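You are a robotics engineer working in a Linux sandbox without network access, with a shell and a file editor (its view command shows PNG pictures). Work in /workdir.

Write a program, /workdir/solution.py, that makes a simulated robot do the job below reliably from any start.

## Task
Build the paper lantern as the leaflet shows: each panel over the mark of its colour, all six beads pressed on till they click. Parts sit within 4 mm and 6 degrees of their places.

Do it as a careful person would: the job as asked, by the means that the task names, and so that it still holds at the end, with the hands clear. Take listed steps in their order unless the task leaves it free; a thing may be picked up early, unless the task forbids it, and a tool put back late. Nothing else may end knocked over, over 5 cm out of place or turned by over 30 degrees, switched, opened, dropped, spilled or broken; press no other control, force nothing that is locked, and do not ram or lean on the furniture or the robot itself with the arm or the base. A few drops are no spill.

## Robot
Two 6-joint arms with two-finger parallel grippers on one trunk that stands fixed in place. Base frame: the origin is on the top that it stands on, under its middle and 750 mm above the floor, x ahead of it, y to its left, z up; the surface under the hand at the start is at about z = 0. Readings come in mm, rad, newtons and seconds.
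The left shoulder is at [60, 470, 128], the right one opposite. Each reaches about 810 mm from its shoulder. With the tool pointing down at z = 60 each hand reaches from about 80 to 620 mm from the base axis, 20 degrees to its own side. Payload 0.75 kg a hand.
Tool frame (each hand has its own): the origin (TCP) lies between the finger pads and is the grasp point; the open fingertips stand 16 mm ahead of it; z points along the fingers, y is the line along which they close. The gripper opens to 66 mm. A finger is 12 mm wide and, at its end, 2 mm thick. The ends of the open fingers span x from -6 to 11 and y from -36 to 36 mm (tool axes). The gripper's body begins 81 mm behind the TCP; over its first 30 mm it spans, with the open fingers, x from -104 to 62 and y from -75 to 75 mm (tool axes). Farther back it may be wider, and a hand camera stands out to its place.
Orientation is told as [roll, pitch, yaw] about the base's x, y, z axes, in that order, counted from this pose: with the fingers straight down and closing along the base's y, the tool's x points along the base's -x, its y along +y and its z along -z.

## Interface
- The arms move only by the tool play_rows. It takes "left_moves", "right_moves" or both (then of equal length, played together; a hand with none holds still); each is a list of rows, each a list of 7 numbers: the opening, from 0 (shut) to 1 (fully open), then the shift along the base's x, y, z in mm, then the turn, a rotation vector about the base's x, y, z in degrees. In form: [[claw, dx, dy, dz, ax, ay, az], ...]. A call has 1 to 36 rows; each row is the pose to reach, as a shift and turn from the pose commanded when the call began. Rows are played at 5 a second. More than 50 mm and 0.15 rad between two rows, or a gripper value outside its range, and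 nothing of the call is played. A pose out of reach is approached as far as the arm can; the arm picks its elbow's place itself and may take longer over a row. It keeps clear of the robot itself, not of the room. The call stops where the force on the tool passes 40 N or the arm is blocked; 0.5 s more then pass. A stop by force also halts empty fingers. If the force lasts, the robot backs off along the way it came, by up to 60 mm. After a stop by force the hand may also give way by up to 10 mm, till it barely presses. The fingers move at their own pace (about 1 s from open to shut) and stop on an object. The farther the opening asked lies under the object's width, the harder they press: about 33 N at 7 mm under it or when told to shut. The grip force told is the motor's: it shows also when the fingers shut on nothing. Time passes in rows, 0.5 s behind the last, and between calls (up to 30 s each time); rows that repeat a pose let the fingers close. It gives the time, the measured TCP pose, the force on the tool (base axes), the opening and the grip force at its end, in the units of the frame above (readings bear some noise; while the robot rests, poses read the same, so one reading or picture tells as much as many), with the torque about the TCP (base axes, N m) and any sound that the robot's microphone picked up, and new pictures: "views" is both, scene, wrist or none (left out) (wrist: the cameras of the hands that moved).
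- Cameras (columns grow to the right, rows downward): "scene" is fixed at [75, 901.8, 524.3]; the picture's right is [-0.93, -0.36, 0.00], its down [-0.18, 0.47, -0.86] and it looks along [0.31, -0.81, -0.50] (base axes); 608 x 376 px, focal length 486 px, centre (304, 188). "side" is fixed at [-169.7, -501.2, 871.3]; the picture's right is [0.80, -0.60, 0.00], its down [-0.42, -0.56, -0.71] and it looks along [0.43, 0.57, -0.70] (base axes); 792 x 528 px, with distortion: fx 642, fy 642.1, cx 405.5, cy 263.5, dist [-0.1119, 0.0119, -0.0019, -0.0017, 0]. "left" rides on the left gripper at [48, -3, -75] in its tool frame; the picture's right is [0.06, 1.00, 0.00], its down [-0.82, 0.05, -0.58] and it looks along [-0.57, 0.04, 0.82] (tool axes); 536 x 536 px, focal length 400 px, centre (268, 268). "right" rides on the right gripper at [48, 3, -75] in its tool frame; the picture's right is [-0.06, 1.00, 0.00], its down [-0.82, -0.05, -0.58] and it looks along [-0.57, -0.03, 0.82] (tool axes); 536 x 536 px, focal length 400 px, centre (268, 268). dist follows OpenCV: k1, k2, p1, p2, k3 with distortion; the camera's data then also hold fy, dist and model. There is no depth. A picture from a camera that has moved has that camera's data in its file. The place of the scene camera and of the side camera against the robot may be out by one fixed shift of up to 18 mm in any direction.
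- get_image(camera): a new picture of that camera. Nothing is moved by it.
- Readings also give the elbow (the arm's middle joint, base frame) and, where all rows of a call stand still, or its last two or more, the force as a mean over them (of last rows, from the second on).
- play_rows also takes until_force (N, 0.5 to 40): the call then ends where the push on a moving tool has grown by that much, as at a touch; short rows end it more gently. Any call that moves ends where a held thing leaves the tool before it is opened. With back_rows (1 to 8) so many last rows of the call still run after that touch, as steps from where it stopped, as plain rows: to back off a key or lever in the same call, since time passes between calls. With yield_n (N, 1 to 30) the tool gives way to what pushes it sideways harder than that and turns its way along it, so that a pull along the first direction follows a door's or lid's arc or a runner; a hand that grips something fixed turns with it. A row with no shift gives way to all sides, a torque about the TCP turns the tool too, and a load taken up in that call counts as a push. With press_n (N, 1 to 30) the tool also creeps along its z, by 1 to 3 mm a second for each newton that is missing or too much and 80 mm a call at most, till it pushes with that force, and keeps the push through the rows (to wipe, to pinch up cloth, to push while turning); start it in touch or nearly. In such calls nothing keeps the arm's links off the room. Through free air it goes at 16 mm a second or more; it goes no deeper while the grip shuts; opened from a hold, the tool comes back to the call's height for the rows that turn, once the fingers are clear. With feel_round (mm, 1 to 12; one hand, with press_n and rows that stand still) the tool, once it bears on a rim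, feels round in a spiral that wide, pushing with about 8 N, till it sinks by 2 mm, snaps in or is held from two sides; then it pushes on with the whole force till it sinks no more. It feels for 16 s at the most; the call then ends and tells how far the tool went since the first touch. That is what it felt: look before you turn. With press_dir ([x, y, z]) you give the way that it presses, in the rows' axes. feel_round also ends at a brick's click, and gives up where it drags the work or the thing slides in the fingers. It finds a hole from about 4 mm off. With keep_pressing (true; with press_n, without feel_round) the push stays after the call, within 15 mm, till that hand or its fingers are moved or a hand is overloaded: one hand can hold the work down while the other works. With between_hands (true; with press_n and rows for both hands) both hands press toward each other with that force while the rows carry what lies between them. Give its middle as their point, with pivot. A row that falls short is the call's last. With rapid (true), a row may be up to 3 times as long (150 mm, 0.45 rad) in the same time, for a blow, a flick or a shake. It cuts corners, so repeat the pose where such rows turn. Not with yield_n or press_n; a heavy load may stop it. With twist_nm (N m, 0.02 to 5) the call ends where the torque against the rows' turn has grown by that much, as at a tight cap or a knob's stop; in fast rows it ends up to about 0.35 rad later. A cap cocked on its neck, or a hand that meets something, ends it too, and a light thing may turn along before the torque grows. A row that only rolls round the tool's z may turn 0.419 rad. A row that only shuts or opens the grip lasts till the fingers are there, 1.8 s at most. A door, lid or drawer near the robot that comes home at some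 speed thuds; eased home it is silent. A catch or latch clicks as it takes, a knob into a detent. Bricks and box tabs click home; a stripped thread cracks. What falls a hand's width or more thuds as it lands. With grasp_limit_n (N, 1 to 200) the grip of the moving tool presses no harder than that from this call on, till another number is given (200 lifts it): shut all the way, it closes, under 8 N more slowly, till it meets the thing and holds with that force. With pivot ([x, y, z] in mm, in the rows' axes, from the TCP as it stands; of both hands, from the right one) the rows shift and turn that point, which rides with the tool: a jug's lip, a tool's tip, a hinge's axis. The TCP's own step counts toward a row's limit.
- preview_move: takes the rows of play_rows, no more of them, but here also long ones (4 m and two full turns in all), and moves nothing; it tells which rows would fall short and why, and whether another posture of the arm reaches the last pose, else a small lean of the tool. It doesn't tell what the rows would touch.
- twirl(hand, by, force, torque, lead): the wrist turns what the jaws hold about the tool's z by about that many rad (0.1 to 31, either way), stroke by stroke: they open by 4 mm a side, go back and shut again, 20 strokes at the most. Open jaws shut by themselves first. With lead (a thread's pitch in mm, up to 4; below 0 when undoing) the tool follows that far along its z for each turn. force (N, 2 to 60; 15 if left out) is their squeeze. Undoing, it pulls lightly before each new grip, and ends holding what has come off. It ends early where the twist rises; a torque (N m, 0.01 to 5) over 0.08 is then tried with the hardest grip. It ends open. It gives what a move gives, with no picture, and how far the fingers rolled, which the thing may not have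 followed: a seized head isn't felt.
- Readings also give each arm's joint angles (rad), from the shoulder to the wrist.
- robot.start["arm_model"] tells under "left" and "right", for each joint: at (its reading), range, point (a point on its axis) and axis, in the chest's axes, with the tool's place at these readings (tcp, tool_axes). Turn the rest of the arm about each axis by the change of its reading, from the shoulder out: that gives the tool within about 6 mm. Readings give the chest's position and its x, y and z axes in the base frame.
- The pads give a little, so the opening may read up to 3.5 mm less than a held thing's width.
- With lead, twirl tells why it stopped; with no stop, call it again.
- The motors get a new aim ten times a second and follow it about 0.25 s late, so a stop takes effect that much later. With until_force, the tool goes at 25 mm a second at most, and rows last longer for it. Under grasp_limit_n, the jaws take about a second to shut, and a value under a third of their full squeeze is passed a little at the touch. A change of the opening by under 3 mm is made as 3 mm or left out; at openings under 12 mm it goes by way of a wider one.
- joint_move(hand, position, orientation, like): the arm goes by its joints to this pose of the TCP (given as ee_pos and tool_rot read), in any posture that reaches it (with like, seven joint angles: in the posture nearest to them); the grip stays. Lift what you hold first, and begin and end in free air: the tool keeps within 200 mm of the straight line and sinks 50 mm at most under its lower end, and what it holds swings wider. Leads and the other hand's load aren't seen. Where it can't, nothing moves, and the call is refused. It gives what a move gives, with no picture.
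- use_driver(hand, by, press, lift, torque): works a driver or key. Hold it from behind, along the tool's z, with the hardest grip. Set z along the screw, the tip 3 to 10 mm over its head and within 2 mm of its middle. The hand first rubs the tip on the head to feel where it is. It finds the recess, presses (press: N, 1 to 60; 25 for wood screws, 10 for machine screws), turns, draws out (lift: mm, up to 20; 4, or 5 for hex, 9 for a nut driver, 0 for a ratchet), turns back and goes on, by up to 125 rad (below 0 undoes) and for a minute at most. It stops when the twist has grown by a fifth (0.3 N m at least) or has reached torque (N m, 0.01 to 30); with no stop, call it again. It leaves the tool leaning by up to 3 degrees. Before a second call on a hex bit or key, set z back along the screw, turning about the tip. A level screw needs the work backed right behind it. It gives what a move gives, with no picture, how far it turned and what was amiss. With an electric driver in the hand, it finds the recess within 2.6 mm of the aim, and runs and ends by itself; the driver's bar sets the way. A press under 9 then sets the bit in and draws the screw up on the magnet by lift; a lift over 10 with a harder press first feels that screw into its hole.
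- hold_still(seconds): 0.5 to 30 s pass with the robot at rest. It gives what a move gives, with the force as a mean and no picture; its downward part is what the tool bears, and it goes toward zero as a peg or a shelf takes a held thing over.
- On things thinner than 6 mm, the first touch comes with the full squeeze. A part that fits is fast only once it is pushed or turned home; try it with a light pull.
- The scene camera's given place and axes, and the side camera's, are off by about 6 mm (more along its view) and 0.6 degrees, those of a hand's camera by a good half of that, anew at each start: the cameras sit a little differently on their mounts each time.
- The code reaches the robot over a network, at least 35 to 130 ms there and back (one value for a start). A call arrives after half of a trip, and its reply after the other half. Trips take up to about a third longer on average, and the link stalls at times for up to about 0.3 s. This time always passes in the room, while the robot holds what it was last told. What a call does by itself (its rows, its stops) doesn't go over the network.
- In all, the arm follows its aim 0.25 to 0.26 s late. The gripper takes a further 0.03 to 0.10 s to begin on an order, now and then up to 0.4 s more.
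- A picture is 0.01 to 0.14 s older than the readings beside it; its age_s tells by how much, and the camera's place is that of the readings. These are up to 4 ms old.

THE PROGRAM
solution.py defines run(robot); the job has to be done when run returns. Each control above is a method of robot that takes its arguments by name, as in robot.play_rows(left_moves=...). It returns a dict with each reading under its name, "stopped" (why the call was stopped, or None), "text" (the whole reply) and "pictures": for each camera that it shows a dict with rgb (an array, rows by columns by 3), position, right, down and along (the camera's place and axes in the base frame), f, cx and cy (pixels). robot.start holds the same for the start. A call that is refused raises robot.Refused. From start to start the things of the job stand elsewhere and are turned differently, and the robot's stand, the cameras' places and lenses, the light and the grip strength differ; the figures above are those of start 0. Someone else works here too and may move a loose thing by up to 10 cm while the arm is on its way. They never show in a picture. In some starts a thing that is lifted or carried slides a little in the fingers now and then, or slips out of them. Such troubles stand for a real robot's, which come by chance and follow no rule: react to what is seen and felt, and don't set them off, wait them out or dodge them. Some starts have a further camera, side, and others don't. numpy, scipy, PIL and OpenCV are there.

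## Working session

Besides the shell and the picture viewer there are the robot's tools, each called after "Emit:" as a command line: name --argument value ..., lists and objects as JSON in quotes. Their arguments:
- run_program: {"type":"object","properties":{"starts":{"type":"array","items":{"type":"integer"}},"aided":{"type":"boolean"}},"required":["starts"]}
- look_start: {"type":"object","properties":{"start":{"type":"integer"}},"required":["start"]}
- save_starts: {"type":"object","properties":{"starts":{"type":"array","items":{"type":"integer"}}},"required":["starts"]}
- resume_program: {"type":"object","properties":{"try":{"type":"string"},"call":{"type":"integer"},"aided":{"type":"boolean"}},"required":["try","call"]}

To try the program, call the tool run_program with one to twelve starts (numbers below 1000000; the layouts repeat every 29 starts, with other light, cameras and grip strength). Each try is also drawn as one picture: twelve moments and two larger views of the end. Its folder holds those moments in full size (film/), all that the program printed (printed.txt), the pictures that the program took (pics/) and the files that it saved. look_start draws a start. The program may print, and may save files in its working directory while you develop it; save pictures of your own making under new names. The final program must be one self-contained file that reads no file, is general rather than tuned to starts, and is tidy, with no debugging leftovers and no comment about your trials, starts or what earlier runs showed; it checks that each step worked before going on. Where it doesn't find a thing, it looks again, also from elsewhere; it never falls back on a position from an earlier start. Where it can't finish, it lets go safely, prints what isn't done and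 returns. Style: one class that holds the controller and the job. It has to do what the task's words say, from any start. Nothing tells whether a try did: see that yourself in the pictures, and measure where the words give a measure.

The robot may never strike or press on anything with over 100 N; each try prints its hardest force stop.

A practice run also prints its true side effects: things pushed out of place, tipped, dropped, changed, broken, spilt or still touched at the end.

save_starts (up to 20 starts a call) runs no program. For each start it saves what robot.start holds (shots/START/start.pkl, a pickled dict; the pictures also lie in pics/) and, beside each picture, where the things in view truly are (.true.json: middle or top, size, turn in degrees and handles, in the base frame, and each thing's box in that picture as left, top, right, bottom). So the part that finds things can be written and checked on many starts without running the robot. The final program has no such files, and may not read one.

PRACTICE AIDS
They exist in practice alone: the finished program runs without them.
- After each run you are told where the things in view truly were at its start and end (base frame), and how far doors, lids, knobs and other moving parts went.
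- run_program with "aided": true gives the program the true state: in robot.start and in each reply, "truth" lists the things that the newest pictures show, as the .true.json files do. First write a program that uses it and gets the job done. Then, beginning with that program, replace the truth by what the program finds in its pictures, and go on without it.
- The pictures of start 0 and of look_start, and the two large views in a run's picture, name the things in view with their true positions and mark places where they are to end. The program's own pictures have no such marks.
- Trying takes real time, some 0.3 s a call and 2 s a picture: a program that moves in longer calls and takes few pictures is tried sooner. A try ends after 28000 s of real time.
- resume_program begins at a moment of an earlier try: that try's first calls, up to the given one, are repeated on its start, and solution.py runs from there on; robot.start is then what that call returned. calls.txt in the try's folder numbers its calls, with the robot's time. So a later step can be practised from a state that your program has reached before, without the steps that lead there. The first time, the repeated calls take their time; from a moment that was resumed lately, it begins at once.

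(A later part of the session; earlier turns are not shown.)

```bash
cd /workdir; sed -n 108,220p src/b_vision.py
```

```text
    return np.vstack([placed(box_edge((53, 0, BASE_TOP), (8.15, 0, 0), (0, 22.2, 0), 5, colour),
                             yawed(side_angle(side))) for side, colour in enumerate(colours)])


@functools.lru_cache
def base_model(colours):
    parts = [base_marks(colours), circle_edge((0, 0, 39.6), 24.2, 36, "yellow")]
    for side, colour in enumerate(colours):
        wall = [box_edge((85.2, 0, 19.8), (0, 25.3, 0), (0, 0, 7.45), 3, colour),
                box_edge((72.3, 0, BASE_TOP), (5.55, 0, 0), (0, 31.25, 0), 4, "dark", 7),
                hexagon_edge(BASE_TOP)]
        parts.append(placed(np.vstack(wall), yawed(side_angle(side))))
        parts.append(circle_edge(POST_CIRCLE * level(side * np.pi / 3) + BASE_TOP * UP, 7.9, 16, "dark"))
    return np.vstack(parts)


def frame_model(colours, posts, eye):
    """The base with the posts that stand in it at these poses."""
    shown = [placed(outline(SHAPES["post"], apply(inverse(post), eye), 5), post) for post in posts]
    return np.vstack([base_model(tuple(colours))] + [model[model[:, 2] > BASE_TOP + 2] for model in shown])


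def roof_circles():
    return np.vstack([circle_edge(ROOF_THICK * UP, 53.7, 48, "yellow"),
                      circle_edge(ROOF_THICK * UP, 45.7, 48, "yellow", -1)])


def roof_model():
    parts = [roof_circles()]
    for side in range(6):
        wall = [box_edge((SLOT_APOTHEM, 0, ROOF_THICK), (4.35, 0, 0), (0, 31.3, 0), 3, "dark", 5),
                hexagon_edge(ROOF_THICK)]
        parts.append(placed(np.vstack(wall), yawed(side_angle(side))))
        parts.append(circle_edge(POST_CIRCLE * level(side * np.pi / 3) + ROOF_THICK * UP, 3.5, 8, "dark"))
    return np.vstack(parts)


MODELS = {"post": post_model, "candle": candle_model, "bead": bead_model, "roof": roof_model(),
          "board": box_edge(BOARD_TOP * UP, (155, 0, 0), (0, 110, 0), 14, "any", 8)}


# ---------------------------------------------------------------- pictures
# A view is a dict: rgb, soft (smoothed), cam (the camera's pose), f, middle (pixel), hand, q.

def project(view, points):
    local = apply(inverse(view["cam"]), points)
    return local[..., :2] / np.maximum(local[..., 2:], 1e-3) * view["f"] + view["middle"]


def sight(view, pixels):
    """Unit lines of sight through these pixels."""
    flat = (np.asarray(pixels, float) - view["middle"]) / view["f"]
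    return unit(np.concatenate([flat, np.ones_like(flat[..., :1])], -1) @ view["cam"][:3, :3].T)


def on_level(view, pixels, height):
    rays, eye = sight(view, pixels), view["cam"][:3, 3]
    return eye + rays * (height - eye[2]) / np.minimum(rays[..., 2:], -1e-3)


def sample(image, pixels):
    pixels = pixels.astype(np.float32)
    return cv2.remap(image, pixels[..., 0], pixels[..., 1], cv2.INTER_LINEAR,
                     borderMode=cv2.BORDER_REPLICATE)


def in_sight(view, pixels):
    """Which pixels lie in the picture and clear of the fingers."""
    columns, rows = np.moveaxis(np.clip(pixels + 0.5, 0, np.array(view["free"].shape[::-1]) - 1).astype(int), -1, 0)
    return view["free"][rows, columns] > 0


def find_edges(view, model, reach):
    """Looks across each visible model point for its edge, up to reach pixels away.

    Gives the points that were looked for, the edges' normals in the picture, how far along these
    the edges lie, and which were found."""
    facing = (unit(view["cam"][:3, 3] - model[:, :3]) * model[:, 6:9]).sum(1) > 0.22
    model = model[facing & in_sight(view, project(view, model[:, :3]))]
    if not len(model):
        return np.zeros((0, 3)), np.zeros((0, 2)), np.zeros(0), np.zeros(0, bool)
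    points, tint = model[:, :3], model[:, 9:]
    pixels = project(view, points)
    along = unit(project(view, points + 0.1 * np.cross(model[:, 6:9], model[:, 3:6])) - pixels)
    normal = along[:, ::-1] * (1, -1)
    normal *= np.sign(((project(view, points + 0.1 * model[:, 3:6]) - pixels) * normal).sum(1))[:, None]
    steps = np.arange(-reach - 1.5, reach + 1.6, 0.5)
    across = pixels[:, None] + steps[:, None] * normal[:, None]
    profile = sum(sample(view["soft"], across + k * along[:, None]) for k in (-1, 0, 1)) / 3
    change = profile[:, :-2] - profile[:, 2:]
    slope = np.where(tint.any(1)[:, None], (change * tint[:, None]).sum(2),
                     0.6 * np.linalg.norm(change, axis=2))
    steps = steps[1:-1]
    best = (slope * np.exp(-0.5 * (steps / reach) ** 2))[:, 1:-1].argmax(1) + 1
    before, peak, after = (slope[np.arange(len(best)), best + k] for k in (-1, 0, 1))
    offset = steps[best] + 0.5 * np.clip(0.5 * (before - after)
                                         / np.minimum(before - 2 * peak + after, -1e-6), -1, 1)
    return points, normal, offset, (peak > 4) & (peak >= before) & (peak >= after)


def fit_pose(views, shape, frame, reaches, slack, hidden=None, about=None):
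    """Fits a part's pose to the edges in the views, each of which may be a little off the others.

    slack says how far each of turn and shift may be from the pose given (about another frame, if given);
    hidden(view, points) marks covered points. Gives the pose, how many points were looked for, how many
    and what share of them fit, and the information."""
    first, drifts = frame, np.zeros((len(views), 2))
    play = [0.5 * view["f"] / np.linalg.norm(view["cam"][:3, 3] - frame[:3, 3]) for view in views]
    prior = np.diag(1 / np.square(np.r_[slack, np.repeat(play, 2) * (1 if len(views) > 1 else 1e-3)]))
    if about is not None:
        change = np.kron(np.eye(2), about[:3, :3].T) @ lever(about[:3, 3], frame[:3, 3])
        prior[:6, :6] = change.T @ prior[:6, :6] @ change
    for reach in reaches:
```

```bash
cd /workdir; sed -n 1,290p src/c_control.py
```

```text
class LanternBuilder:
    """The controller and the job. A RuntimeError says that the step under way has failed."""

    def __init__(self, robot):
        self.robot, self.reply = robot, robot.start
        self.troubles = (RuntimeError, ValueError, cv2.error, robot.Refused)
        chest = np.array(robot.start["chest position"], float)
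        self.arms = []
        for name in ("left", "right"):
            model = robot.start["arm_model"][name]
            zero = np.array(model["at"])[JOINTS]
            self.arms.append(Record(
                name=name, zero=zero, q=zero, limits=np.array(model["range"])[JOINTS],
                axes=unit(np.array(model["axis"])[JOINTS]), points=np.array(model["point"])[JOINTS] + chest,
                home=pose(Rotation.from_matrix(np.transpose(model["tool_axes"])).as_matrix(),
                          model["tcp"] + chest),
                # What calibration finds: joint offsets and the stand's and the camera's true places.
                offsets=np.zeros(6), stand=np.eye(4), mount=np.eye(4), lens=None,
                # The command differs from the posture by a sag and by a lead within the dead band.
                command=zero, sag=np.zeros(6), lead=np.zeros(6),
                claw=1.0, opening=OPENING, held=None, hold=None, pinch=None))
        self.left, self.right = self.arms
        self.clicks = 0
        self.read(robot.start)
        self.parts = [self.new_part("foot", pose(None, self.shoulder(arm) * (1, 1, 0))) for arm in self.arms]
        self.add_part("pole", pose(None, 200 * UP))
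        self.base, self.roof, self.board, self.colours = None, None, None, None
        self.marks, self.sightings, self.calibrated = [], [], False
        self.failures, self.doubted, self.decoys, self.fell = 0, False, [], np.zeros(3)
        self.random = np.random.default_rng(0)
        self.floors = dict.fromkeys(AREAS, 175.0)

    @staticmethod
    def new_part(kind, frame, colour=None):
        """A part; origin is where it was taken from and, once it is built in, seat is its pose on the base."""
        return Record(kind=kind, shape=SHAPES[kind], pinch=KINDS.get(kind), colour=colour,
                      frame=frame, origin=frame, seat=None, mark=None)

    def add_part(self, kind, frame, colour=None):
        self.parts.append(self.new_part(kind, frame, colour))
        return self.parts[-1]

    def other(self, arm):
        return self.right if arm is self.left else self.left

    def loose(self, kind):
        return [part for part in self.parts if part.kind == kind and part.seat is None]

    def seated(self, kind):
        return [part for part in self.parts if part.kind == kind and part.seat is not None]

    def forget(self, parts):
        self.parts = [part for part in self.parts if not any(part is other for other in parts)]

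    # ------------------------------------------------------------ kinematics

    @staticmethod
    def chain(arm, q):
        """The tool's pose as the motors tell it, its Jacobian and the joints' places."""
        rot, shift = np.eye(3), np.zeros(3)
        axes, points = np.zeros((6, 3)), np.zeros((6, 3))
        for k, (axis, point, angle) in enumerate(zip(arm.axes, arm.points, q - arm.zero)):
            axes[k], points[k] = rot @ axis, rot @ point + shift
            rot = rot @ rotation(axis * angle)
            shift = points[k] - rot @ point
        frame = pose(rot, shift) @ arm.home
        return frame, np.vstack([axes.T, np.cross(axes, frame[:3, 3] - points).T]), points

    def solve(self, arm, target, q):
        """The joint angles near q that read as this pose, or None."""
        for _ in range(25):
            frame, jacobian, _ = self.chain(arm, q)
            error = gap(frame, target) * (200, 200, 200, 1, 1, 1)
            if np.abs(error).max() < 0.01:
                return q
            jacobian[:3] *= 200
            step = np.linalg.solve(jacobian.T @ jacobian + 4 * np.eye(6), jacobian.T @ error)
            q = q + step * min(1.0, 0.5 / np.abs(step).max())
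        return None

    def tool(self, arm, q=None):
        """Where the tool truly is."""
        return arm.stand @ self.chain(arm, (arm.q if q is None else q) + arm.offsets)[0]

    def camera(self, arm, q=None):
        return self.tool(arm, q) @ arm.lens @ arm.mount

    @staticmethod
    def shoulder(arm):
        return arm.points[1]

    def bearing(self, arm, pos):
        away = pos[:2] - self.shoulder(arm)[:2]
        return np.arctan2(away[1], away[0])

    def posture(self, arm, target, near=None, spare=1.0):
        """Joint angles that truly put the tool at the target, with some spare to all limits."""
        wrist = target[:3, 3] - 200 * target[:3, 2]
        if np.linalg.norm(wrist - self.shoulder(arm)) > 602 - 10 * spare:
            return None
        if near is None:
            near = np.array([self.bearing(arm, wrist) * arm.axes[0, 2], 0.0, 1.6, 0.0, 1.5, 0.0])
            near[5] = rotvec(inverse(self.chain(arm, near)[0]) @ target)[2]
            near[5] *= np.sign(arm.axes[5] @ arm.home[:3, 2])
        q = self.solve(arm, inverse(arm.stand) @ target, near + arm.offsets)
        if q is None:
            return None
        q = q - arm.offsets
        q[5] = wrap(q[5])
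        room = np.minimum(q - arm.limits[:, 0], arm.limits[:, 1] - q).min()
        return q if min(room, q[4] - 0.25, q[2] - 0.25) > 0.02 + 0.08 * spare else None

    def line(self, arm, target, start=None, step=12.0):
        """Postures along the straight way to the target, or None if it leaves the arm's reach."""
        q = arm.q if start is None else start
        first = self.tool(arm, q)
        way = gap(first, target)
        count = int(max(np.linalg.norm(way[3:]), np.linalg.norm(way[:3]) * 250) / step) + 1
        path = []
        for k in range(1, count + 1):
            before, q = q, self.posture(arm, nudged(first, way * k / count), q, spare=0.0)
            if q is None or np.abs(q - before).max() > 1.0:
                return None
            path.append(q)
        return path

    def swing(self, arm, start, end, step=34.0):
        """Postures along the straight way in joint space."""
        frames = [self.chain(arm, q)[0] for q in np.linspace(start, end, 6)]
        speeds = np.array([gap(a, b) for a, b in zip(frames, frames[1:])]) * 5
        length = max(np.linalg.norm(speeds[:, 3:], axis=1).max(),
                     np.linalg.norm(speeds[:, :3], axis=1).max() * 320)
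        return list(np.linspace(start, end, int(length / step) + 2)[1:])

    # ------------------------------------------------------------ keeping clear

    def balls(self, arm, q, opening=None, loaded=True):
        """Balls that fill the hand, what it holds and the forearm."""
        frame, _, joints = self.chain(arm, q + arm.offsets)
        balls = hand_balls(round(arm.opening if opening is None else opening))
        if loaded and arm.held:
            balls = np.vstack([balls, placed_balls(SKINS[arm.held.kind], arm.hold)])
        forearm = np.c_[np.linspace(joints[4], joints[2], 8), np.full(8, 30.0)]
        return placed_balls(np.vstack([placed_balls(balls, frame), forearm]), arm.stand)

    def room(self, arm, balls, ignore=()):
        """Each ball's distance from the table, the room, the parts and the other arm."""
        points, (x, y, z) = balls[:, :3], balls[:, :3].T
        free = np.minimum(z, np.maximum(530 - x, 0.7 * (z - 140 - np.maximum(x - 530, 0))))
        free = np.minimum(free, np.maximum(y + 300, z - 120))
        low, high = points.min(0) - 220, points.max(0) + 220
        for part in self.parts:
            near = (low < part.frame[:3, 3]).all() and (part.frame[:3, 3] < high).all()
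            if near and not any(part is other for other in (*ignore, self.left.held, self.right.held)):
                free = np.minimum(free, distance(part.shape, part.frame, points))
        other = self.other(arm)
        theirs = self.balls(other, other.q, loaded=not any(other.held is part for part in ignore))
        theirs = theirs[((low + 120 < theirs[:, :3]) & (theirs[:, :3] < high - 120)).all(1)]
        if len(theirs):
            free = np.minimum(free, (cdist(points, theirs[:, :3]) - theirs[:, 3]).min(1))
        return free - balls[:, 3]

    def headroom(self, balls):
        """Each ball's distance from the space in which unknown things may stand."""
        _, y, z, radius = balls.T
        free = np.min([np.maximum(np.maximum(low - y, y - high), z - self.floors[area])
                       for area, (low, high) in AREAS.items()], 0)
        if self.base:
            free = np.maximum(free, 120 - np.linalg.norm(balls[:, :2] - self.base.frame[:2, 3], axis=1))
        return free - radius

    def clearances(self, arm, q):
        balls = self.balls(arm, q)
        return np.array([self.room(arm, balls).min(), self.headroom(balls).min()])

    def allowed(self, arm, path, opening, margin=3):
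        """Whether the robot lets the arm take these postures; it is asked about those near its foot."""
        shoulder = self.shoulder(arm)
        balls = np.vstack([placed_balls(hand_balls(round(opening)), self.tool(arm, q)) for q in path])
        if (np.linalg.norm(balls[:, :2] - shoulder[:2], axis=1) - balls[:, 3] > 135)[balls[:, 2] < 260].all():
            return True
        run_up = self.swing(arm, arm.q, path[0], 120.0)[-12:-1]
        frames = [self.chain(arm, q + arm.sag)[0] for q in run_up + path[::-1][::len(path) // 25 + 1][::-1]]
        frames = [shifted(frame, -margin * level(self.bearing(arm, frame[:3, 3]))) for frame in frames]
        reply = self.listen(self.robot.preview_move(**self.rows(arm, frames, opening / OPENING)))
        short = re.search(r"fall short: row (\d+, )*(\d+)", reply["text"])
        return int(short[2]) <= len(run_up) if short else "fall short" not in reply["text"]

    def vias(self, arm, frames, count):
        """Postures above two poses, and so many more at random around them."""
        steps = [(UP * lift - pull * level(self.bearing(arm, frame[:3, 3])), frame)
                 for frame in frames for lift, pull in itertools.product((40, 100, 170, 240), (0, 80, -60))]
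        for k in range(count):
            frame, turn = frames[k % 2], gap(frames[k % 2], frames[1 - k % 2]) * (1, 1, 1, 0, 0, 0)
            shift = self.random.uniform((-120, -120, 10), (120, 120, 280)) * self.random.uniform(0.2, 1)
            steps.append((shift, nudged(frame, turn * max(self.random.uniform(-1, 1), 0))))
        return [q for q in (self.posture(arm, shifted(frame, shift), spare=0.3) for shift, frame in steps)
                if q is not None]

    def route(self, arm, target, least=0.0, effort=4):
        """A clear way to the target, or None. The room that is asked for grows away from its ends."""
        end, opening = self.posture(arm, target), max(arm.claw * OPENING, 20)
        if end is None or self.clearances(arm, end).min() < least or not self.allowed(arm, [end], opening):
            return None
        ends = [(self.tool(arm, q), self.clearances(arm, q) - 2) for q in (arm.q, end)]

        def is_clear(q):
            tool = self.tool(arm, q)
            need = np.min([room + np.array([slope, 0.4]) * apart(tool, frame) for frame, room in ends], 0)
            return (self.clearances(arm, q) >= np.minimum(need, margin)).all()

        for count, margin, slope in ((None, 20, 0.25), (0, 20, 0.25), (60, 16, 0.15), (200, 10, 0.05))[:effort]:
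            vias = [] if count is None else self.vias(arm, [frame for frame, _ in ends], count)
            path = self.shortest(arm, np.array([arm.q, end] + list(filter(is_clear, vias))), is_clear, opening)
            if path:
                return path
        return None

    def shortest(self, arm, nodes, is_clear, opening):
        """The shortest clear way from the first of these postures to the second by way of the others, or None."""
        costs, free, refusals = cdist(nodes * REACH, nodes * REACH) + 40, set(), 0
        for _ in range(300):
            before = dijkstra(costs, indices=1, return_predecessors=True)[1]
            if before[0] < 0 or refusals > 5:
                break
            edges = [(0, before[0])]
            while edges[-1][1] != 1:
                edges.append((edges[-1][1], before[edges[-1][1]]))
            for edge in (edge for edge in edges if edge not in free):
                path = self.swing(arm, *nodes[list(edge)], 16.0)
                clear = all(map(is_clear, path[2:-1:4] + path[:-1:4] + path[1:-1:2]))
                if not (clear and self.allowed(arm, path, opening)):
                    costs[edge] = costs[edge[::-1]] = 0
                    refusals += clear
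                    break
                free.add(edge)
            else:
                return [q for a, b in edges for q in self.swing(arm, nodes[a], nodes[b]) + [nodes[b]]][:-1]
        return None

    # ------------------------------------------------------------ motion

    def listen(self, reply):
        """Counts the beads that are fast: one snaps as it goes home and pops as it comes loose."""
        heard = "".join(line for line in reply["text"].splitlines() if line.startswith("heard"))
        self.clicks += heard.count("snap") - heard.count("pop")
        return reply

    def read(self, reply):
        self.reply = reply
        self.listen(reply)
        for arm in self.arms:
            rot = Rotation.from_euler("xyz", reply[arm.name + "_tool_rot"]).as_matrix()
            frame = pose(rot @ np.diag([-1.0, 1.0, -1.0]), reply[arm.name + "_ee_pos"])
            angles = np.array(reply[arm.name + "_joint angles"])[JOINTS]
            q = self.solve(arm, frame, angles)
            arm.q, arm.opening = angles if q is None else q, reply[arm.name + "_opening"]
            if arm.held:
                arm.held.frame = self.tool(arm) @ arm.hold

    def rows(self, arm, frames, claw):
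        steps = [gap(self.chain(arm, arm.command)[0], frame) for frame in frames]
        return {arm.name + "_moves": [[claw, *step[3:].tolist(), *np.degrees(step[:3]).tolist()] for step in steps]}

    def send(self, arm, commands):
        """Plays joint commands as rows; False if the robot stopped them or fell short of them."""
        while commands:
            frames = [self.chain(arm, q)[0] for q in commands[:36]]
            self.read(self.robot.play_rows(**self.rows(arm, frames, arm.claw)))
            short = re.search(r"row (\d+):.*short by ([\d.]+) mm", self.reply["text"])
            played = int(short[1]) if short else len(frames)
            arm.command, commands = commands[played - 1], commands[played:]
            if self.reply["stopped"]:
                arm.command, arm.lead = arm.q + arm.sag, np.zeros(6)
            self.check_grip(arm)
            if self.reply["stopped"] or (short and float(short[2]) > 1):
                return False
        return True

    def check_grip(self, arm):
        """Notes it if the hand has lost what it held."""
        if arm.held and (arm.opening < 0.4 * arm.pinch.width or "left the tool" in str(self.reply["stopped"])):
            part, arm.held = arm.held, None
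            self.fell = part.frame[:3, 3]
            part.frame = yawed(yaw_of(part.frame), (*self.fell[:2], BOARD_TOP))
            if part is not self.roof and part is not self.other(arm).held:
                self.forget([part])
            raise RuntimeError(f"the {part.kind} has slipped out of the fingers")
```

```bash
cd /workdir; sed -n 290,545p src/c_control.py
```

```text
            raise RuntimeError(f"the {part.kind} has slipped out of the fingers")

    def follow(self, arm, path, touching=False):
        """Takes the arm through these postures, leading each joint by its dead band."""
        before, commands = arm.q, []
        for q in path:
            arm.lead = np.clip(arm.lead + 6 * (q - before), -BAND, BAND)
            commands.append(q + arm.sag + arm.lead)
            before = q
        commands = self.swing(arm, arm.command, commands[0], 42.0) + commands[1:] + commands[-1:]
        done = self.send(arm, commands)
        if not touching:
            self.take_up_slack(arm)
        return done

    @staticmethod
    def take_up_slack(arm):
        """Learns the sag in free air. More than a joint can sag means that the command was not as reckoned."""
        arm.lead = np.clip(arm.command - arm.q - arm.sag, -BAND, BAND)
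        arm.sag = np.clip(arm.command - arm.q - arm.lead, -SAG, SAG)
        arm.command = arm.q + arm.sag + arm.lead

    def travel(self, arm, path):
        if path is None:
            raise RuntimeError("no clear way")
        self.follow(arm, path)
        if self.reply["stopped"] or apart(self.tool(arm), self.tool(arm, path[-1])) > 25:
            raise RuntimeError(f"stopped on the way ({self.reply['stopped']})")

    def go(self, arm, target):
        self.travel(arm, self.route(arm, target))

    def slide(self, arm, target, step=12.0, touching=False):
        """Moves straight to the target."""
        path = self.line(arm, target, step=step)
        if path is None:
            raise RuntimeError("out of reach")
        return self.follow(arm, path, touching)

    def settle(self, arm, target, way, point=(0, 0, 0), within=0.6, tries=7):
        """Comes to the target along the way, again and again till the tool's point is on that line."""
        goal = self.posture(arm, target, arm.q, spare=0.0)
        back = self.posture(arm, shifted(target, -12 * way), arm.q, spare=0.0)
        if goal is None or back is None:
            raise RuntimeError("out of reach")
        back = back - goal
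        back = np.where(back < 0, -1, 1) * np.maximum(np.abs(back), 2.5 * BAND)
        command = goal + arm.sag - np.sign(back) * BAND
        for attempt in range(tries):
            self.send(arm, self.swing(arm, arm.command, command + back)
                      + [command + back * share for share in (1, 0.5, 0, 0)])
            error = apply(self.tool(arm), point) - apply(target, point)
            turn = np.linalg.norm(gap(self.tool(arm), target)[:3])
            miss = max(np.linalg.norm(np.cross(error, way)), abs(error @ way) / 3, 50 * turn)
            if miss < within * (1 + 0.12 * attempt):
                break
            command = command + (0.6 if attempt else 0.9) * np.clip(goal - arm.q, -0.03, 0.03)
        arm.lead = -np.sign(back) * BAND
        arm.sag = arm.command - arm.q - arm.lead
        return miss

    def grip(self, arm, width):
        """Sets the fingers to this width and gives the opening that they came to."""
        arm.claw = float(np.clip(width / OPENING, 0, 1))
        self.send(arm, [arm.command] * 3)
        return arm.opening

    # ------------------------------------------------------------ looking

    def look(self, arm):
        picture = self.listen(self.robot.get_image(camera=arm.name))["pictures"][arm.name]
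        axes = np.c_[picture["right"], picture["down"], picture["along"]]
        frame = pose(Rotation.from_matrix(axes).as_matrix(), picture["position"])
        if arm.lens is None:
            arm.lens = inverse(self.chain(arm, arm.q)[0]) @ frame
        q = self.solve(arm, frame @ inverse(arm.lens), arm.q)
        if q is not None:
            arm.q = q
        view = {"arm": arm, "q": arm.q, "cam": self.camera(arm), "f": picture["f"],
                "middle": np.array([picture["cx"], picture["cy"]]) - 0.5,
                "soft": cv2.GaussianBlur(np.asarray(picture["rgb"], np.float32), (0, 0), 0.7)}
        view["free"] = np.zeros(view["soft"].shape[:2], np.uint8)
        view["free"][3:-3, 3:-3] = 1
        for side in (1, -1):
            finger = apply(self.tool(arm), (FINGER + (0, arm.opening / 2, 0)) * (1, side, 1))
            cv2.fillConvexPoly(view["free"], cv2.convexHull(project(view, finger).astype(np.int32)), 0)
        return view

    @staticmethod
    def viewpoint(arm, target, distance, heading, slant, roll=0.0, rise=0.12):
        """The tool's pose from which the camera sees the target slant rad off the vertical."""
        ray = unit(arm.lens[:3, 2] - rise * arm.lens[:3, 1])
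        frame = tool_pose((0, 0, 0), heading, slant - np.arccos(ray[2]))
        frame[:3, :3] = rotation(frame[:3, :3] @ ray * roll) @ frame[:3, :3]
        return shifted(frame, target - apply(frame, arm.lens[:3, 3] + ray * distance))

    def look_at(self, arm, target, distance, turn, slant, roll=0.0, rise=0.12):
        """A view of the target from about there (degrees; turn counts from the arm's bearing), or None."""
        target = np.asarray(target, float)
        heading = self.bearing(arm, target)
        for further, share, flatter in itertools.product((1, 1.25, 1.6, 0.8), (1, 0.5, 0), (0, 15, -15, 30, 45, -40)):
            path = self.route(arm, self.viewpoint(arm, target, distance * further,
                                                  heading + np.radians(turn * share),
                                                  np.radians(slant + flatter), np.radians(roll), rise), 16.0, 3)
            if path is not None:
                self.travel(arm, path + path[-1:])
                return self.look(arm)
        return None

    def hidden(self, view, points, but=None):
        """Which points the known parts hide in this view."""
        eye, hidden = view["cam"][:3, 3], np.zeros(len(points), bool)
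        rays = unit(points - eye)
        for part in self.parts:
            centre, reach = BOUNDS[part.kind]
            near = np.linalg.norm(np.cross(apply(part.frame, centre) - eye, rays), axis=1) < reach
            if part is not but and near.any():
                hidden[near] |= covered(part.kind, part.frame, eye, points[near])
        return hidden

    def see(self, arm, target, *looks):
        """Those of the views that can be had."""
        return [view for view in (self.look_at(arm, target, *look) for look in looks) if view]

    def fit(self, part, views, frame=None, reaches=(7, 4, 2), slack=(0.02, 0.02, 0.02, 9, 9, 3), model=None,
            about=None):
        """Fits a part's pose to views, leaving out what other parts hide."""
        return fit_pose(views, self.model_of(part) if model is None else model,
                        part.frame if frame is None else frame, reaches, slack,
                        functools.partial(self.hidden, but=part), about)

    def locate(self, part, views, slack, about=None):
        """The best of the fits begun at the part's pose and beside it.

        That is level, or shifted in the x-z plane of about and turned about its y."""
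        steps = [pose(None, way * 4) for way in np.eye(3)[:2] if about is None]
        if about is not None:
            steps = [about @ step @ inverse(about) for step in (pose(None, (4, 0, 0)), pose(None, (0, 0, 4)),
                                                                pose(rotation((0, 0.045, 0))), pose(rotation((0, 0.09, 0))))]
        fits = [self.fit(part, views, step @ part.frame, (14, 8, 4, 2), slack, about=about)
                for step in (np.eye(4), *steps, *map(inverse, steps))]
        return max(fits, key=lambda fit: fit.good * (1 - apart(fit.frame, part.frame) / 100))

    @staticmethod
    def is_shown(part, views, fit):
        """Whether a fit has found the part: by its edges and, for a bead or the candle, by its colour."""
        if part.kind not in ("bead", "candle"):
            return fit.share > 0.3
        kind = KINDS[part.kind]
        disc = apply(fit.frame, kind.middle * UP) + [kind.width / 4 * level(turn) for turn in ALL_ROUND]
        colour = np.mean([sample(likeness(view, part.kind), project(view, disc)[None]) for view in views])
        return fit.share + min(colour, 0.45) > 0.68

    def model_of(self, part):
        if part.kind == "panel":
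            return functools.partial(panel_model, part.colour)
        if part.kind == "base":
            return functools.partial(frame_model, self.colours, [post.seat for post in self.seated("post")])
        return MODELS[part.kind]

    # ------------------------------------------------------------ calibration

    def calibrate(self):
        """Fits joint offsets, stands, camera mounts and the landmarks' poses to all sightings."""
        spread = np.r_[np.radians([0.4, 0.5, 0.5, 3, 3, 0.3]), np.radians([0.3, 0.3, 0.1]), 1, 1, 2,
                       np.radians([0.4, 0.4, 0.4]), 4, 4, 4]
        prior = 1 / np.concatenate([spread, spread] + [mark.slack for mark in self.marks]) ** 2
        for _ in range(4):
            state = [np.r_[arm.offsets, gap(np.eye(4), arm.stand), gap(np.eye(4), arm.mount)]
                     for arm in self.arms]
            normal, pull = np.diag(prior), -prior * np.r_[state[0], state[1], np.zeros(len(prior) - 36)]
            for arm, q, mark, seen, covariance in self.sightings:
                camera = self.camera(arm, q)
                measured = camera @ seen
                spin = np.kron(np.eye(2), camera[:3, :3])
                tool, jacobian, _ = self.chain(arm, q + arm.offsets)
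                rows = np.zeros((6, len(prior)))
                first, place = 0 if arm is self.left else 18, measured[:3, 3]
                rows[:, first:first + 18] = np.hstack([lever(place, tool[:3, 3]) @ jacobian,
                                                       lever(place, np.zeros(3)),
                                                       lever(place, camera[:3, 3]) @ spin])
                rows[:, 36 + 6 * mark:42 + 6 * mark] = -np.eye(6)
                error = gap(measured, self.marks[mark].frame)
                weight = np.linalg.inv(spin @ covariance @ spin.T + np.diag([1e-6] * 3 + [0.12] * 3))
                weight /= 1 + error @ weight @ error / 40
                normal += rows.T @ weight @ rows
                pull += rows.T @ weight @ error
            step = np.linalg.solve(normal, pull)
            for arm, change in zip(self.arms, step[:36].reshape(2, 18)):
                arm.offsets = arm.offsets + change[:6]
                arm.stand = nudged(arm.stand, change[6:12])
                arm.mount = nudged(arm.mount, change[12:])
            for mark, change in zip(self.marks, step[36:].reshape(-1, 6)):
                mark.frame = nudged(mark.frame, change)

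    def add_sighting(self, view, part, fit):
        """Calibrates with one more view of a part; a part that has moved is a new landmark."""
        known = sum(sighting[0] is view["arm"] for sighting in self.sightings)
        moved = np.linalg.norm(gap(part.frame, fit.frame) * (80, 80, 80, 1, 1, 1))
        if part.mark is None or moved > (45 if known < 2 else 15 if known < 5 else 8):
            part.mark = len(self.marks)
            if part is self.base:
                self.marks.append(Record(frame=yawed(yaw_of(fit.frame), fit.frame[:3, 3] * (1, 1, 0)),
                                         slack=(1e-5, 1e-5, 1, 99, 99, 1e-3)))
            else:
                self.marks.append(Record(frame=fit.frame, slack=(0.05, 0.05, 1, 99, 99, 20)))
        spin = np.kron(np.eye(2), view["cam"][:3, :3])
        covariance = spin.T @ np.linalg.inv(fit.information + 1e-6 * np.eye(6)) @ spin
        self.sightings.append((view["arm"], view["q"], part.mark, inverse(view["cam"]) @ fit.frame, covariance))
        self.calibrate()
        part.frame = self.marks[part.mark].frame
        self.move_lantern(self.base.frame)

    def move_lantern(self, frame):
        self.base.frame = frame
        for part in self.parts:
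            if part.seat is not None:
                part.frame = frame @ part.seat

    def sight_base(self, view):
        """Whether this view shows the base; if so, it is added to the sightings."""
        guesses = [(self.base.frame, self.colours)] if self.base else []
        for frame, colours in itertools.chain(guesses, find_base(view)):
            frame = self.fit(self.base, [view], frame, (10, 6, 4), LOOSE, base_marks(colours)).frame
            fit = self.fit(self.base, [view], frame, (3, 2), LOOSE, base_model(colours))
            if fit.share > 0.36 and fit.good > 100:
                if not self.base:
                    self.base, self.colours = self.add_part("base", fit.frame), colours
                fit.frame = min((fit.frame @ yawed(k * np.pi / 3) for k in range(6) if colours[k] == self.colours[0]),
                                key=lambda turn: abs(gap(turn, self.base.frame)[2]))
                self.add_sighting(view, self.base, fit)
                return True
        return False

    def sight_roof(self, view, middle):
        """Whether this view shows the roof; if so, it is added to the sightings, or the lantern is set under it."""
        slack, model = (LEVEL, roof_model()) if self.seated("roof") else (LOOSE, roof_model()[96:])
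        for search in (False, True) if self.roof else (True,):
            for frame in find_roof(view, middle, (120, 160)) if search else [self.roof.frame]:
                frame = self.fit(self.roof, [view], frame, (10, 6, 4), slack, model).frame
                fit = self.fit(self.roof, [view], frame, (3, 2), slack, roof_model())
                if fit.share > 0.36 and fit.good > 100:
                    self.roof = self.roof or self.add_part("roof", fit.frame)
                    fit.frame = min((fit.frame @ yawed(k * np.pi / 3) for k in range(6)),
                                    key=lambda turn: abs(gap(turn, self.roof.frame)[2]))
                    if self.roof.seat is None:
                        self.add_sighting(view, self.roof, fit)
                    else:
                        frame = fit.frame @ inverse(self.roof.seat)
                        self.move_lantern(yawed(yaw_of(frame), (*fit.frame[:2, 3], 0)))
                    return True
        return False
```

```bash
cd /workdir; cat src/d_find.py
```

```text
    # ------------------------------------------------------------ finding the parts

    def park(self, arm):
        side = np.sign(self.shoulder(arm)[1])
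        self.go(arm, tool_pose((300, 400 * side, 360 if arm.held else 300), 0.0))
        if not arm.held and arm.claw < 1:
            self.grip(arm, OPENING)

    def beside_base(self, x, y):
        """Where a search begins: at x, and y to the left of the base; elsewhere after failures."""
        return (x, self.base.frame[1, 3] + y, 0) + 70 * (self.failures > 1) * level(2.4 * self.failures)

    def start_up(self):
        """Raises the hands and learns where their cameras ride."""
        for arm in self.arms:
            self.send(arm, [arm.command] * 2)
            self.look(arm)
        self.park(self.right)
        self.park(self.left)

    def survey_base(self):
        """Finds the base, and calibrates both arms on it."""
        for middle in ((260, 160, 20), (300, 60, 20), (300, 280, 20), (380, 160, 20)):
            if any(self.sight_base(view) for view in self.see(self.left, middle, (400, 0, 15))):
                break
        else:
            raise RuntimeError("base not found")
        self.floors["middle"] = 30.0
        looks = ((self.left, ((260, 0, 5), (250, 60, 25, 40), (250, 70, 20, -30), (300, 0, 45), (250, -60, 25, 30),
                              (260, -70, 15, -50), (210, 0, 10))),
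                 (self.right, ((300, 0, 45), (330, -25, 45, 40), (330, 25, 45, -40))))
        for arm, arm_looks in looks:
            seen = sum(self.sight_base(view) for look in arm_looks
                       for view in self.see(arm, apply(self.base.frame, 20 * UP), look))
            self.park(arm)
            if seen <= len(arm_looks) / 2:
                raise RuntimeError(f"the {arm.name} camera does not see the base")
        self.calibrated = True

    def find_lantern(self):
        """Looks for the lantern again; a hand that holds something looks past its fingertips."""
        top = (self.seated("roof") or [self.base])[0]
        for arm in self.arms:
            self.park(arm)
        for arm in self.arms:
            views = (view for turn, slant in ((0, 15), (40, 35), (-40, 35))
                     for view in self.see(arm, top.frame[:3, 3], (360, turn, slant, 0, 0.45 if arm.held else 0.12)))
            seen = any(self.sight_base(view) if top is self.base else self.sight_roof(view, top.frame[:3, 3])
                       for view in views)
            self.park(arm)
            if seen:
                break
        self.doubted = False

    def survey_posts(self):
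        """Finds the posts that stand in their cups."""
        self.forget(self.loose("post"))
        wanted = 6 - len(self.seated("post"))
        middle = self.beside_base(430, 265) + BOARD_TOP * UP
        self.floors["left"] = 175.0
        views = self.see(self.left, middle + 72 * UP, (340, 0, 35), (330, 45, 35), (330, -45, 35))
        guesses = scan(views, functools.partial(outline, SHAPES["post"], spacing=8), pose(None, middle), (100, 160))
        for score, frame in guesses[:20]:
            fit = fit_pose(views, post_model, frame, (4, 2), (0.02, 0.02, 0.001, 9, 9, 3))
            posts = self.loose("post")
            if len(posts) < wanted and score + fit.share > 1.0 and all(apart(frame, post.frame) > 35 for post in posts):
                self.add_part("post", fit.frame)
                self.forget([cup for cup in self.loose("cup") if apart(cup.frame, fit.frame) < 30])
                self.add_part("cup", pose(None, (*fit.frame[:2, 3], BOARD_TOP)))
        if len(self.loose("post")) < wanted and self.fell.any():
            self.search_fallen("post")
        if len(self.loose("post")) == wanted:
            self.floors["left"] = 85.0

    def survey_board(self):
        """Finds the board and the places near it that look like the candle and the beads."""
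        self.forget(self.loose("candle") + self.loose("bead"))
        self.floors["left"] = 85.0
        middle = self.beside_base(320, 270)
        views = [view for x, y, turn in ((-70, -110, 30), (-50, 10, 0), (-70, 150, -30), (50, 100, 0), (50, -90, 0))
                 for view in self.see(self.left, middle + (x, y, 10), (330, turn, 12, 0, 0.2))]
        about = self.board.frame[:3, 3] if self.board else middle + (20, 0, 0)
        guesses = [scan(views, MODELS["board"][::3], yawed(turn, about), (60, 80), 3.0)[0]
                   for turn in (-0.07, -0.035, 0, 0.035, 0.07)]
        fit = self.fit(self.board, views, max(guesses, key=lambda guess: guess[0])[1], (8, 4, 2),
                       (1e-4, 1e-4, 0.1, 20, 20, 0.1), MODELS["board"])
        if fit.share < 0.3:
            raise RuntimeError("board not found")
        self.board = self.board or self.add_part("board", fit.frame)
        self.board.frame = fit.frame
        for kind, wanted, radius, height in (("candle", 1, 19, 35), ("bead", 6, 9, 14)):
            found = spots(views, kind, middle + height * UP, (220, 260), radius, self.hidden)
            found.sort(key=lambda spot: self.doubt(spot[1]) - spot[0])
            for _, spot in found[:wanted - len(self.seated(kind))]:
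                self.add_part(kind, pose(None, spot - KINDS[kind].middle * UP))
        self.floors["left"] = 30.0

    def doubt(self, spot):
        """How much a find here is to be doubted: on a cup or an earlier false find, at the lantern or the leaflet."""
        decoys = np.array(self.decoys + [cup.frame[:3, 3] for cup in self.loose("cup")])
        at_lantern = np.linalg.norm(spot[:2] - self.base.frame[:2, 3]) < 130
        return 0.3 * ((cdist([spot[:2]], decoys[:, :2]) < 18).sum() + at_lantern + (spot[0] > 520))

    def identify(self, part):
        """Looks closely at a candle or a bead for how it stands or lies; False if none is there."""
        is_bead, kind = part.kind == "bead", KINDS[part.kind]
        spot, near = apply(part.frame, kind.middle * UP), 150 if is_bead else 200
        views = self.see(self.left, spot, (near, 0, 12), (near, -60, 42), (near, 60, 42))
        if not views:
            return False
        if np.ptp([view["cam"][:3, 3] for view in views], axis=0).max() < near / 2:
            views += self.see(self.left, spot, (near, 0, -30))
        spot = meeting(views, part.kind, spot, kind.width / 2)
        axes = tipped_axes((1.5, 10), (2.2, 8), (2.8, 3)) if is_bead else tipped_axes((0.26, 4), (1.57, 12))
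        for give in (9, 0.3):
            starts = [pointing(axis, spot - kind.middle * axis) for axis in axes]
            starts += [pointing(axis, spot * (1, 1, 0) + (4 + kind.middle) * UP - kind.middle * axis)
                       for axis in axes if axis[2] > 0.9]
            fits = [self.fit(part, views, start, (12, 8, 5, 3, 2, 2), (0.3, 0.3, 0.3, 9, 9, give), about=pose(None, spot))
                    for start in starts]
            fit = max(fits, key=lambda fit: fit.share + is_bead * 0.2 * hole_evidence(views, fit.frame))
            sunk, spot = -apply(fit.frame, part.shape[0])[:, 2].min(), apply(fit.frame, kind.middle * UP)
            if sunk < 1.5:
                break
            spot = on_level(views[0], project(views[0], spot), spot[2] + sunk)
        if is_bead and tilt_of(fit.frame) < 14:
            fit = self.fit(part, views, pose(None, fit.frame[:3, 3]), (4, 2, 2), (1e-4, 1e-4, 1e-4, 9, 9, 9))
        if not self.is_shown(part, views, fit):
            self.decoys.append(part.frame[:3, 3])
            return False
        part.frame = pointing(fit.frame[:3, 2], fit.frame[:3, 3])
        return True

    def survey_roof(self):
        """Finds the roof with the right hand's camera."""
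        arm, seen = self.right, 0
        known = self.roof and self.failures < 2
        middle = self.roof.frame[:3, 3] if known else self.beside_base(225, -310) + BOARD_TOP * UP
        for look in ((380, 0, 12), (270, 0, 5), (270, 60, 20, 40), (270, -50, 25, -30), (270, -60, 15, 40),
                     (280, 10, 40)):
            if any(self.sight_roof(view, middle) for view in self.see(arm, middle + ROOF_THICK * UP, look)):
                middle, seen = self.roof.frame[:3, 3], seen + 1
        if seen < 3:
            raise RuntimeError("roof not found")

    def survey_panels(self):
        """Finds the panels that stand in their racks; if some are missing, it looks from further places."""
        self.forget(self.loose("panel"))
        self.floors["right"] = 175.0
        self.park(self.right)
        for shift in ((0, 0, 0), (-40, 60, 0), (-40, -60, 0)):
            middle = self.beside_base(428, -290) + shift + BOARD_TOP * UP
            views = self.see(self.right, middle + 140 * UP, (250, 0, 25), (250, -45, 30), (250, 40, 30), (200, 0, 10))
            for frame, colour in find_panels(views, middle, (100, 140)):
                known = self.loose("panel") + self.seated("panel")
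                if sum(panel.colour == colour for panel in known) < 2 and all(apart(frame, panel.frame) > 35
                                                                              for panel in known):
                    panel = self.add_part("panel", frame, colour)
                    panel.frame = self.fit(panel, views, None, (4, 2), (0.03, 0.03, 0.1, 4, 4, 1)).frame
                    self.forget([rack for rack in self.loose("rack") if apart(rack.frame, frame) < 30])
                    self.add_part("rack", frame)
            if len(self.loose("panel") + self.seated("panel")) == 6:
                break
        self.park(self.right)
        self.floors["right"] = 30.0
        for colour in dict.fromkeys(self.colours):
            known = sum(panel.colour == colour for panel in self.loose("panel") + self.seated("panel"))
            if known < 2 and self.search_fallen("panel", colour) and known < 1:
                self.search_fallen("panel", colour)

    def search_fallen(self, kind, colour=None):
        """Searches the table for a post or a panel that does not stand, first where something last fell."""
        part = self.new_part(kind, np.eye(4), colour)
        places = sorted(map(np.array, itertools.product((170, 400), (-200, 0, 250, 500), [30])),
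                        key=lambda place: np.linalg.norm(place - self.fell))
        for place in places:
            arm = self.left if place[1] > 0 else self.right
            views = [with_evidence(view, part, self.parts) for view in self.see(arm, place, (420, 0, 15), (420, 40, 30))]
            frame, share = fallen_pose(views, part, place, (170, 170, 25), self.random)
            found = share > 0.25 and self.identify_fallen(arm, part, frame[:3, 3])
            self.park(arm)
            if found:
                self.parts.append(part)
                return True
        return False

    def identify_fallen(self, arm, part, spot):
        """Looks closely for how a post or a panel lies at the spot; False if none is there."""
        views = [with_evidence(view, part, self.parts)
                 for view in self.see(arm, spot, (320, 0, 10), (320, -50, 35), (320, 50, 35))]
        frame, share = fallen_pose(views, part, spot, (50, 50, 30), self.random)
        steps = [(turn, 0) for turn in (0, -0.15, 0.15)] + [(0, shift) for shift in (-8, 8)]
        starts = [frame @ pose(rotation((flip + turn, 0, 0))) @ pose(None, (shift - KINDS[part.kind].middle) * UP)
                  for turn, shift in steps for flip in (0, np.pi)]
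        fit = max((self.fit(part, views, start, (12, 8, 5, 3, 2), (0.2, 0.2, 0.2, 9, 9, 9)) for start in starts),
                  key=lambda fit: fit.share * min(fit.good / 150, 1) + 0.15 * ends_shown(views, part, fit.frame))
        part.frame = raised(fit.frame, max(0, -apply(fit.frame, np.vstack(part.shape))[:, 2].min()))
        if part.kind == "post":
            part.frame = pointing(part.frame[:3, 2], part.frame[:3, 3])
        return share > 0.25 and fit.share > 0.38 and fit.good > 70
```

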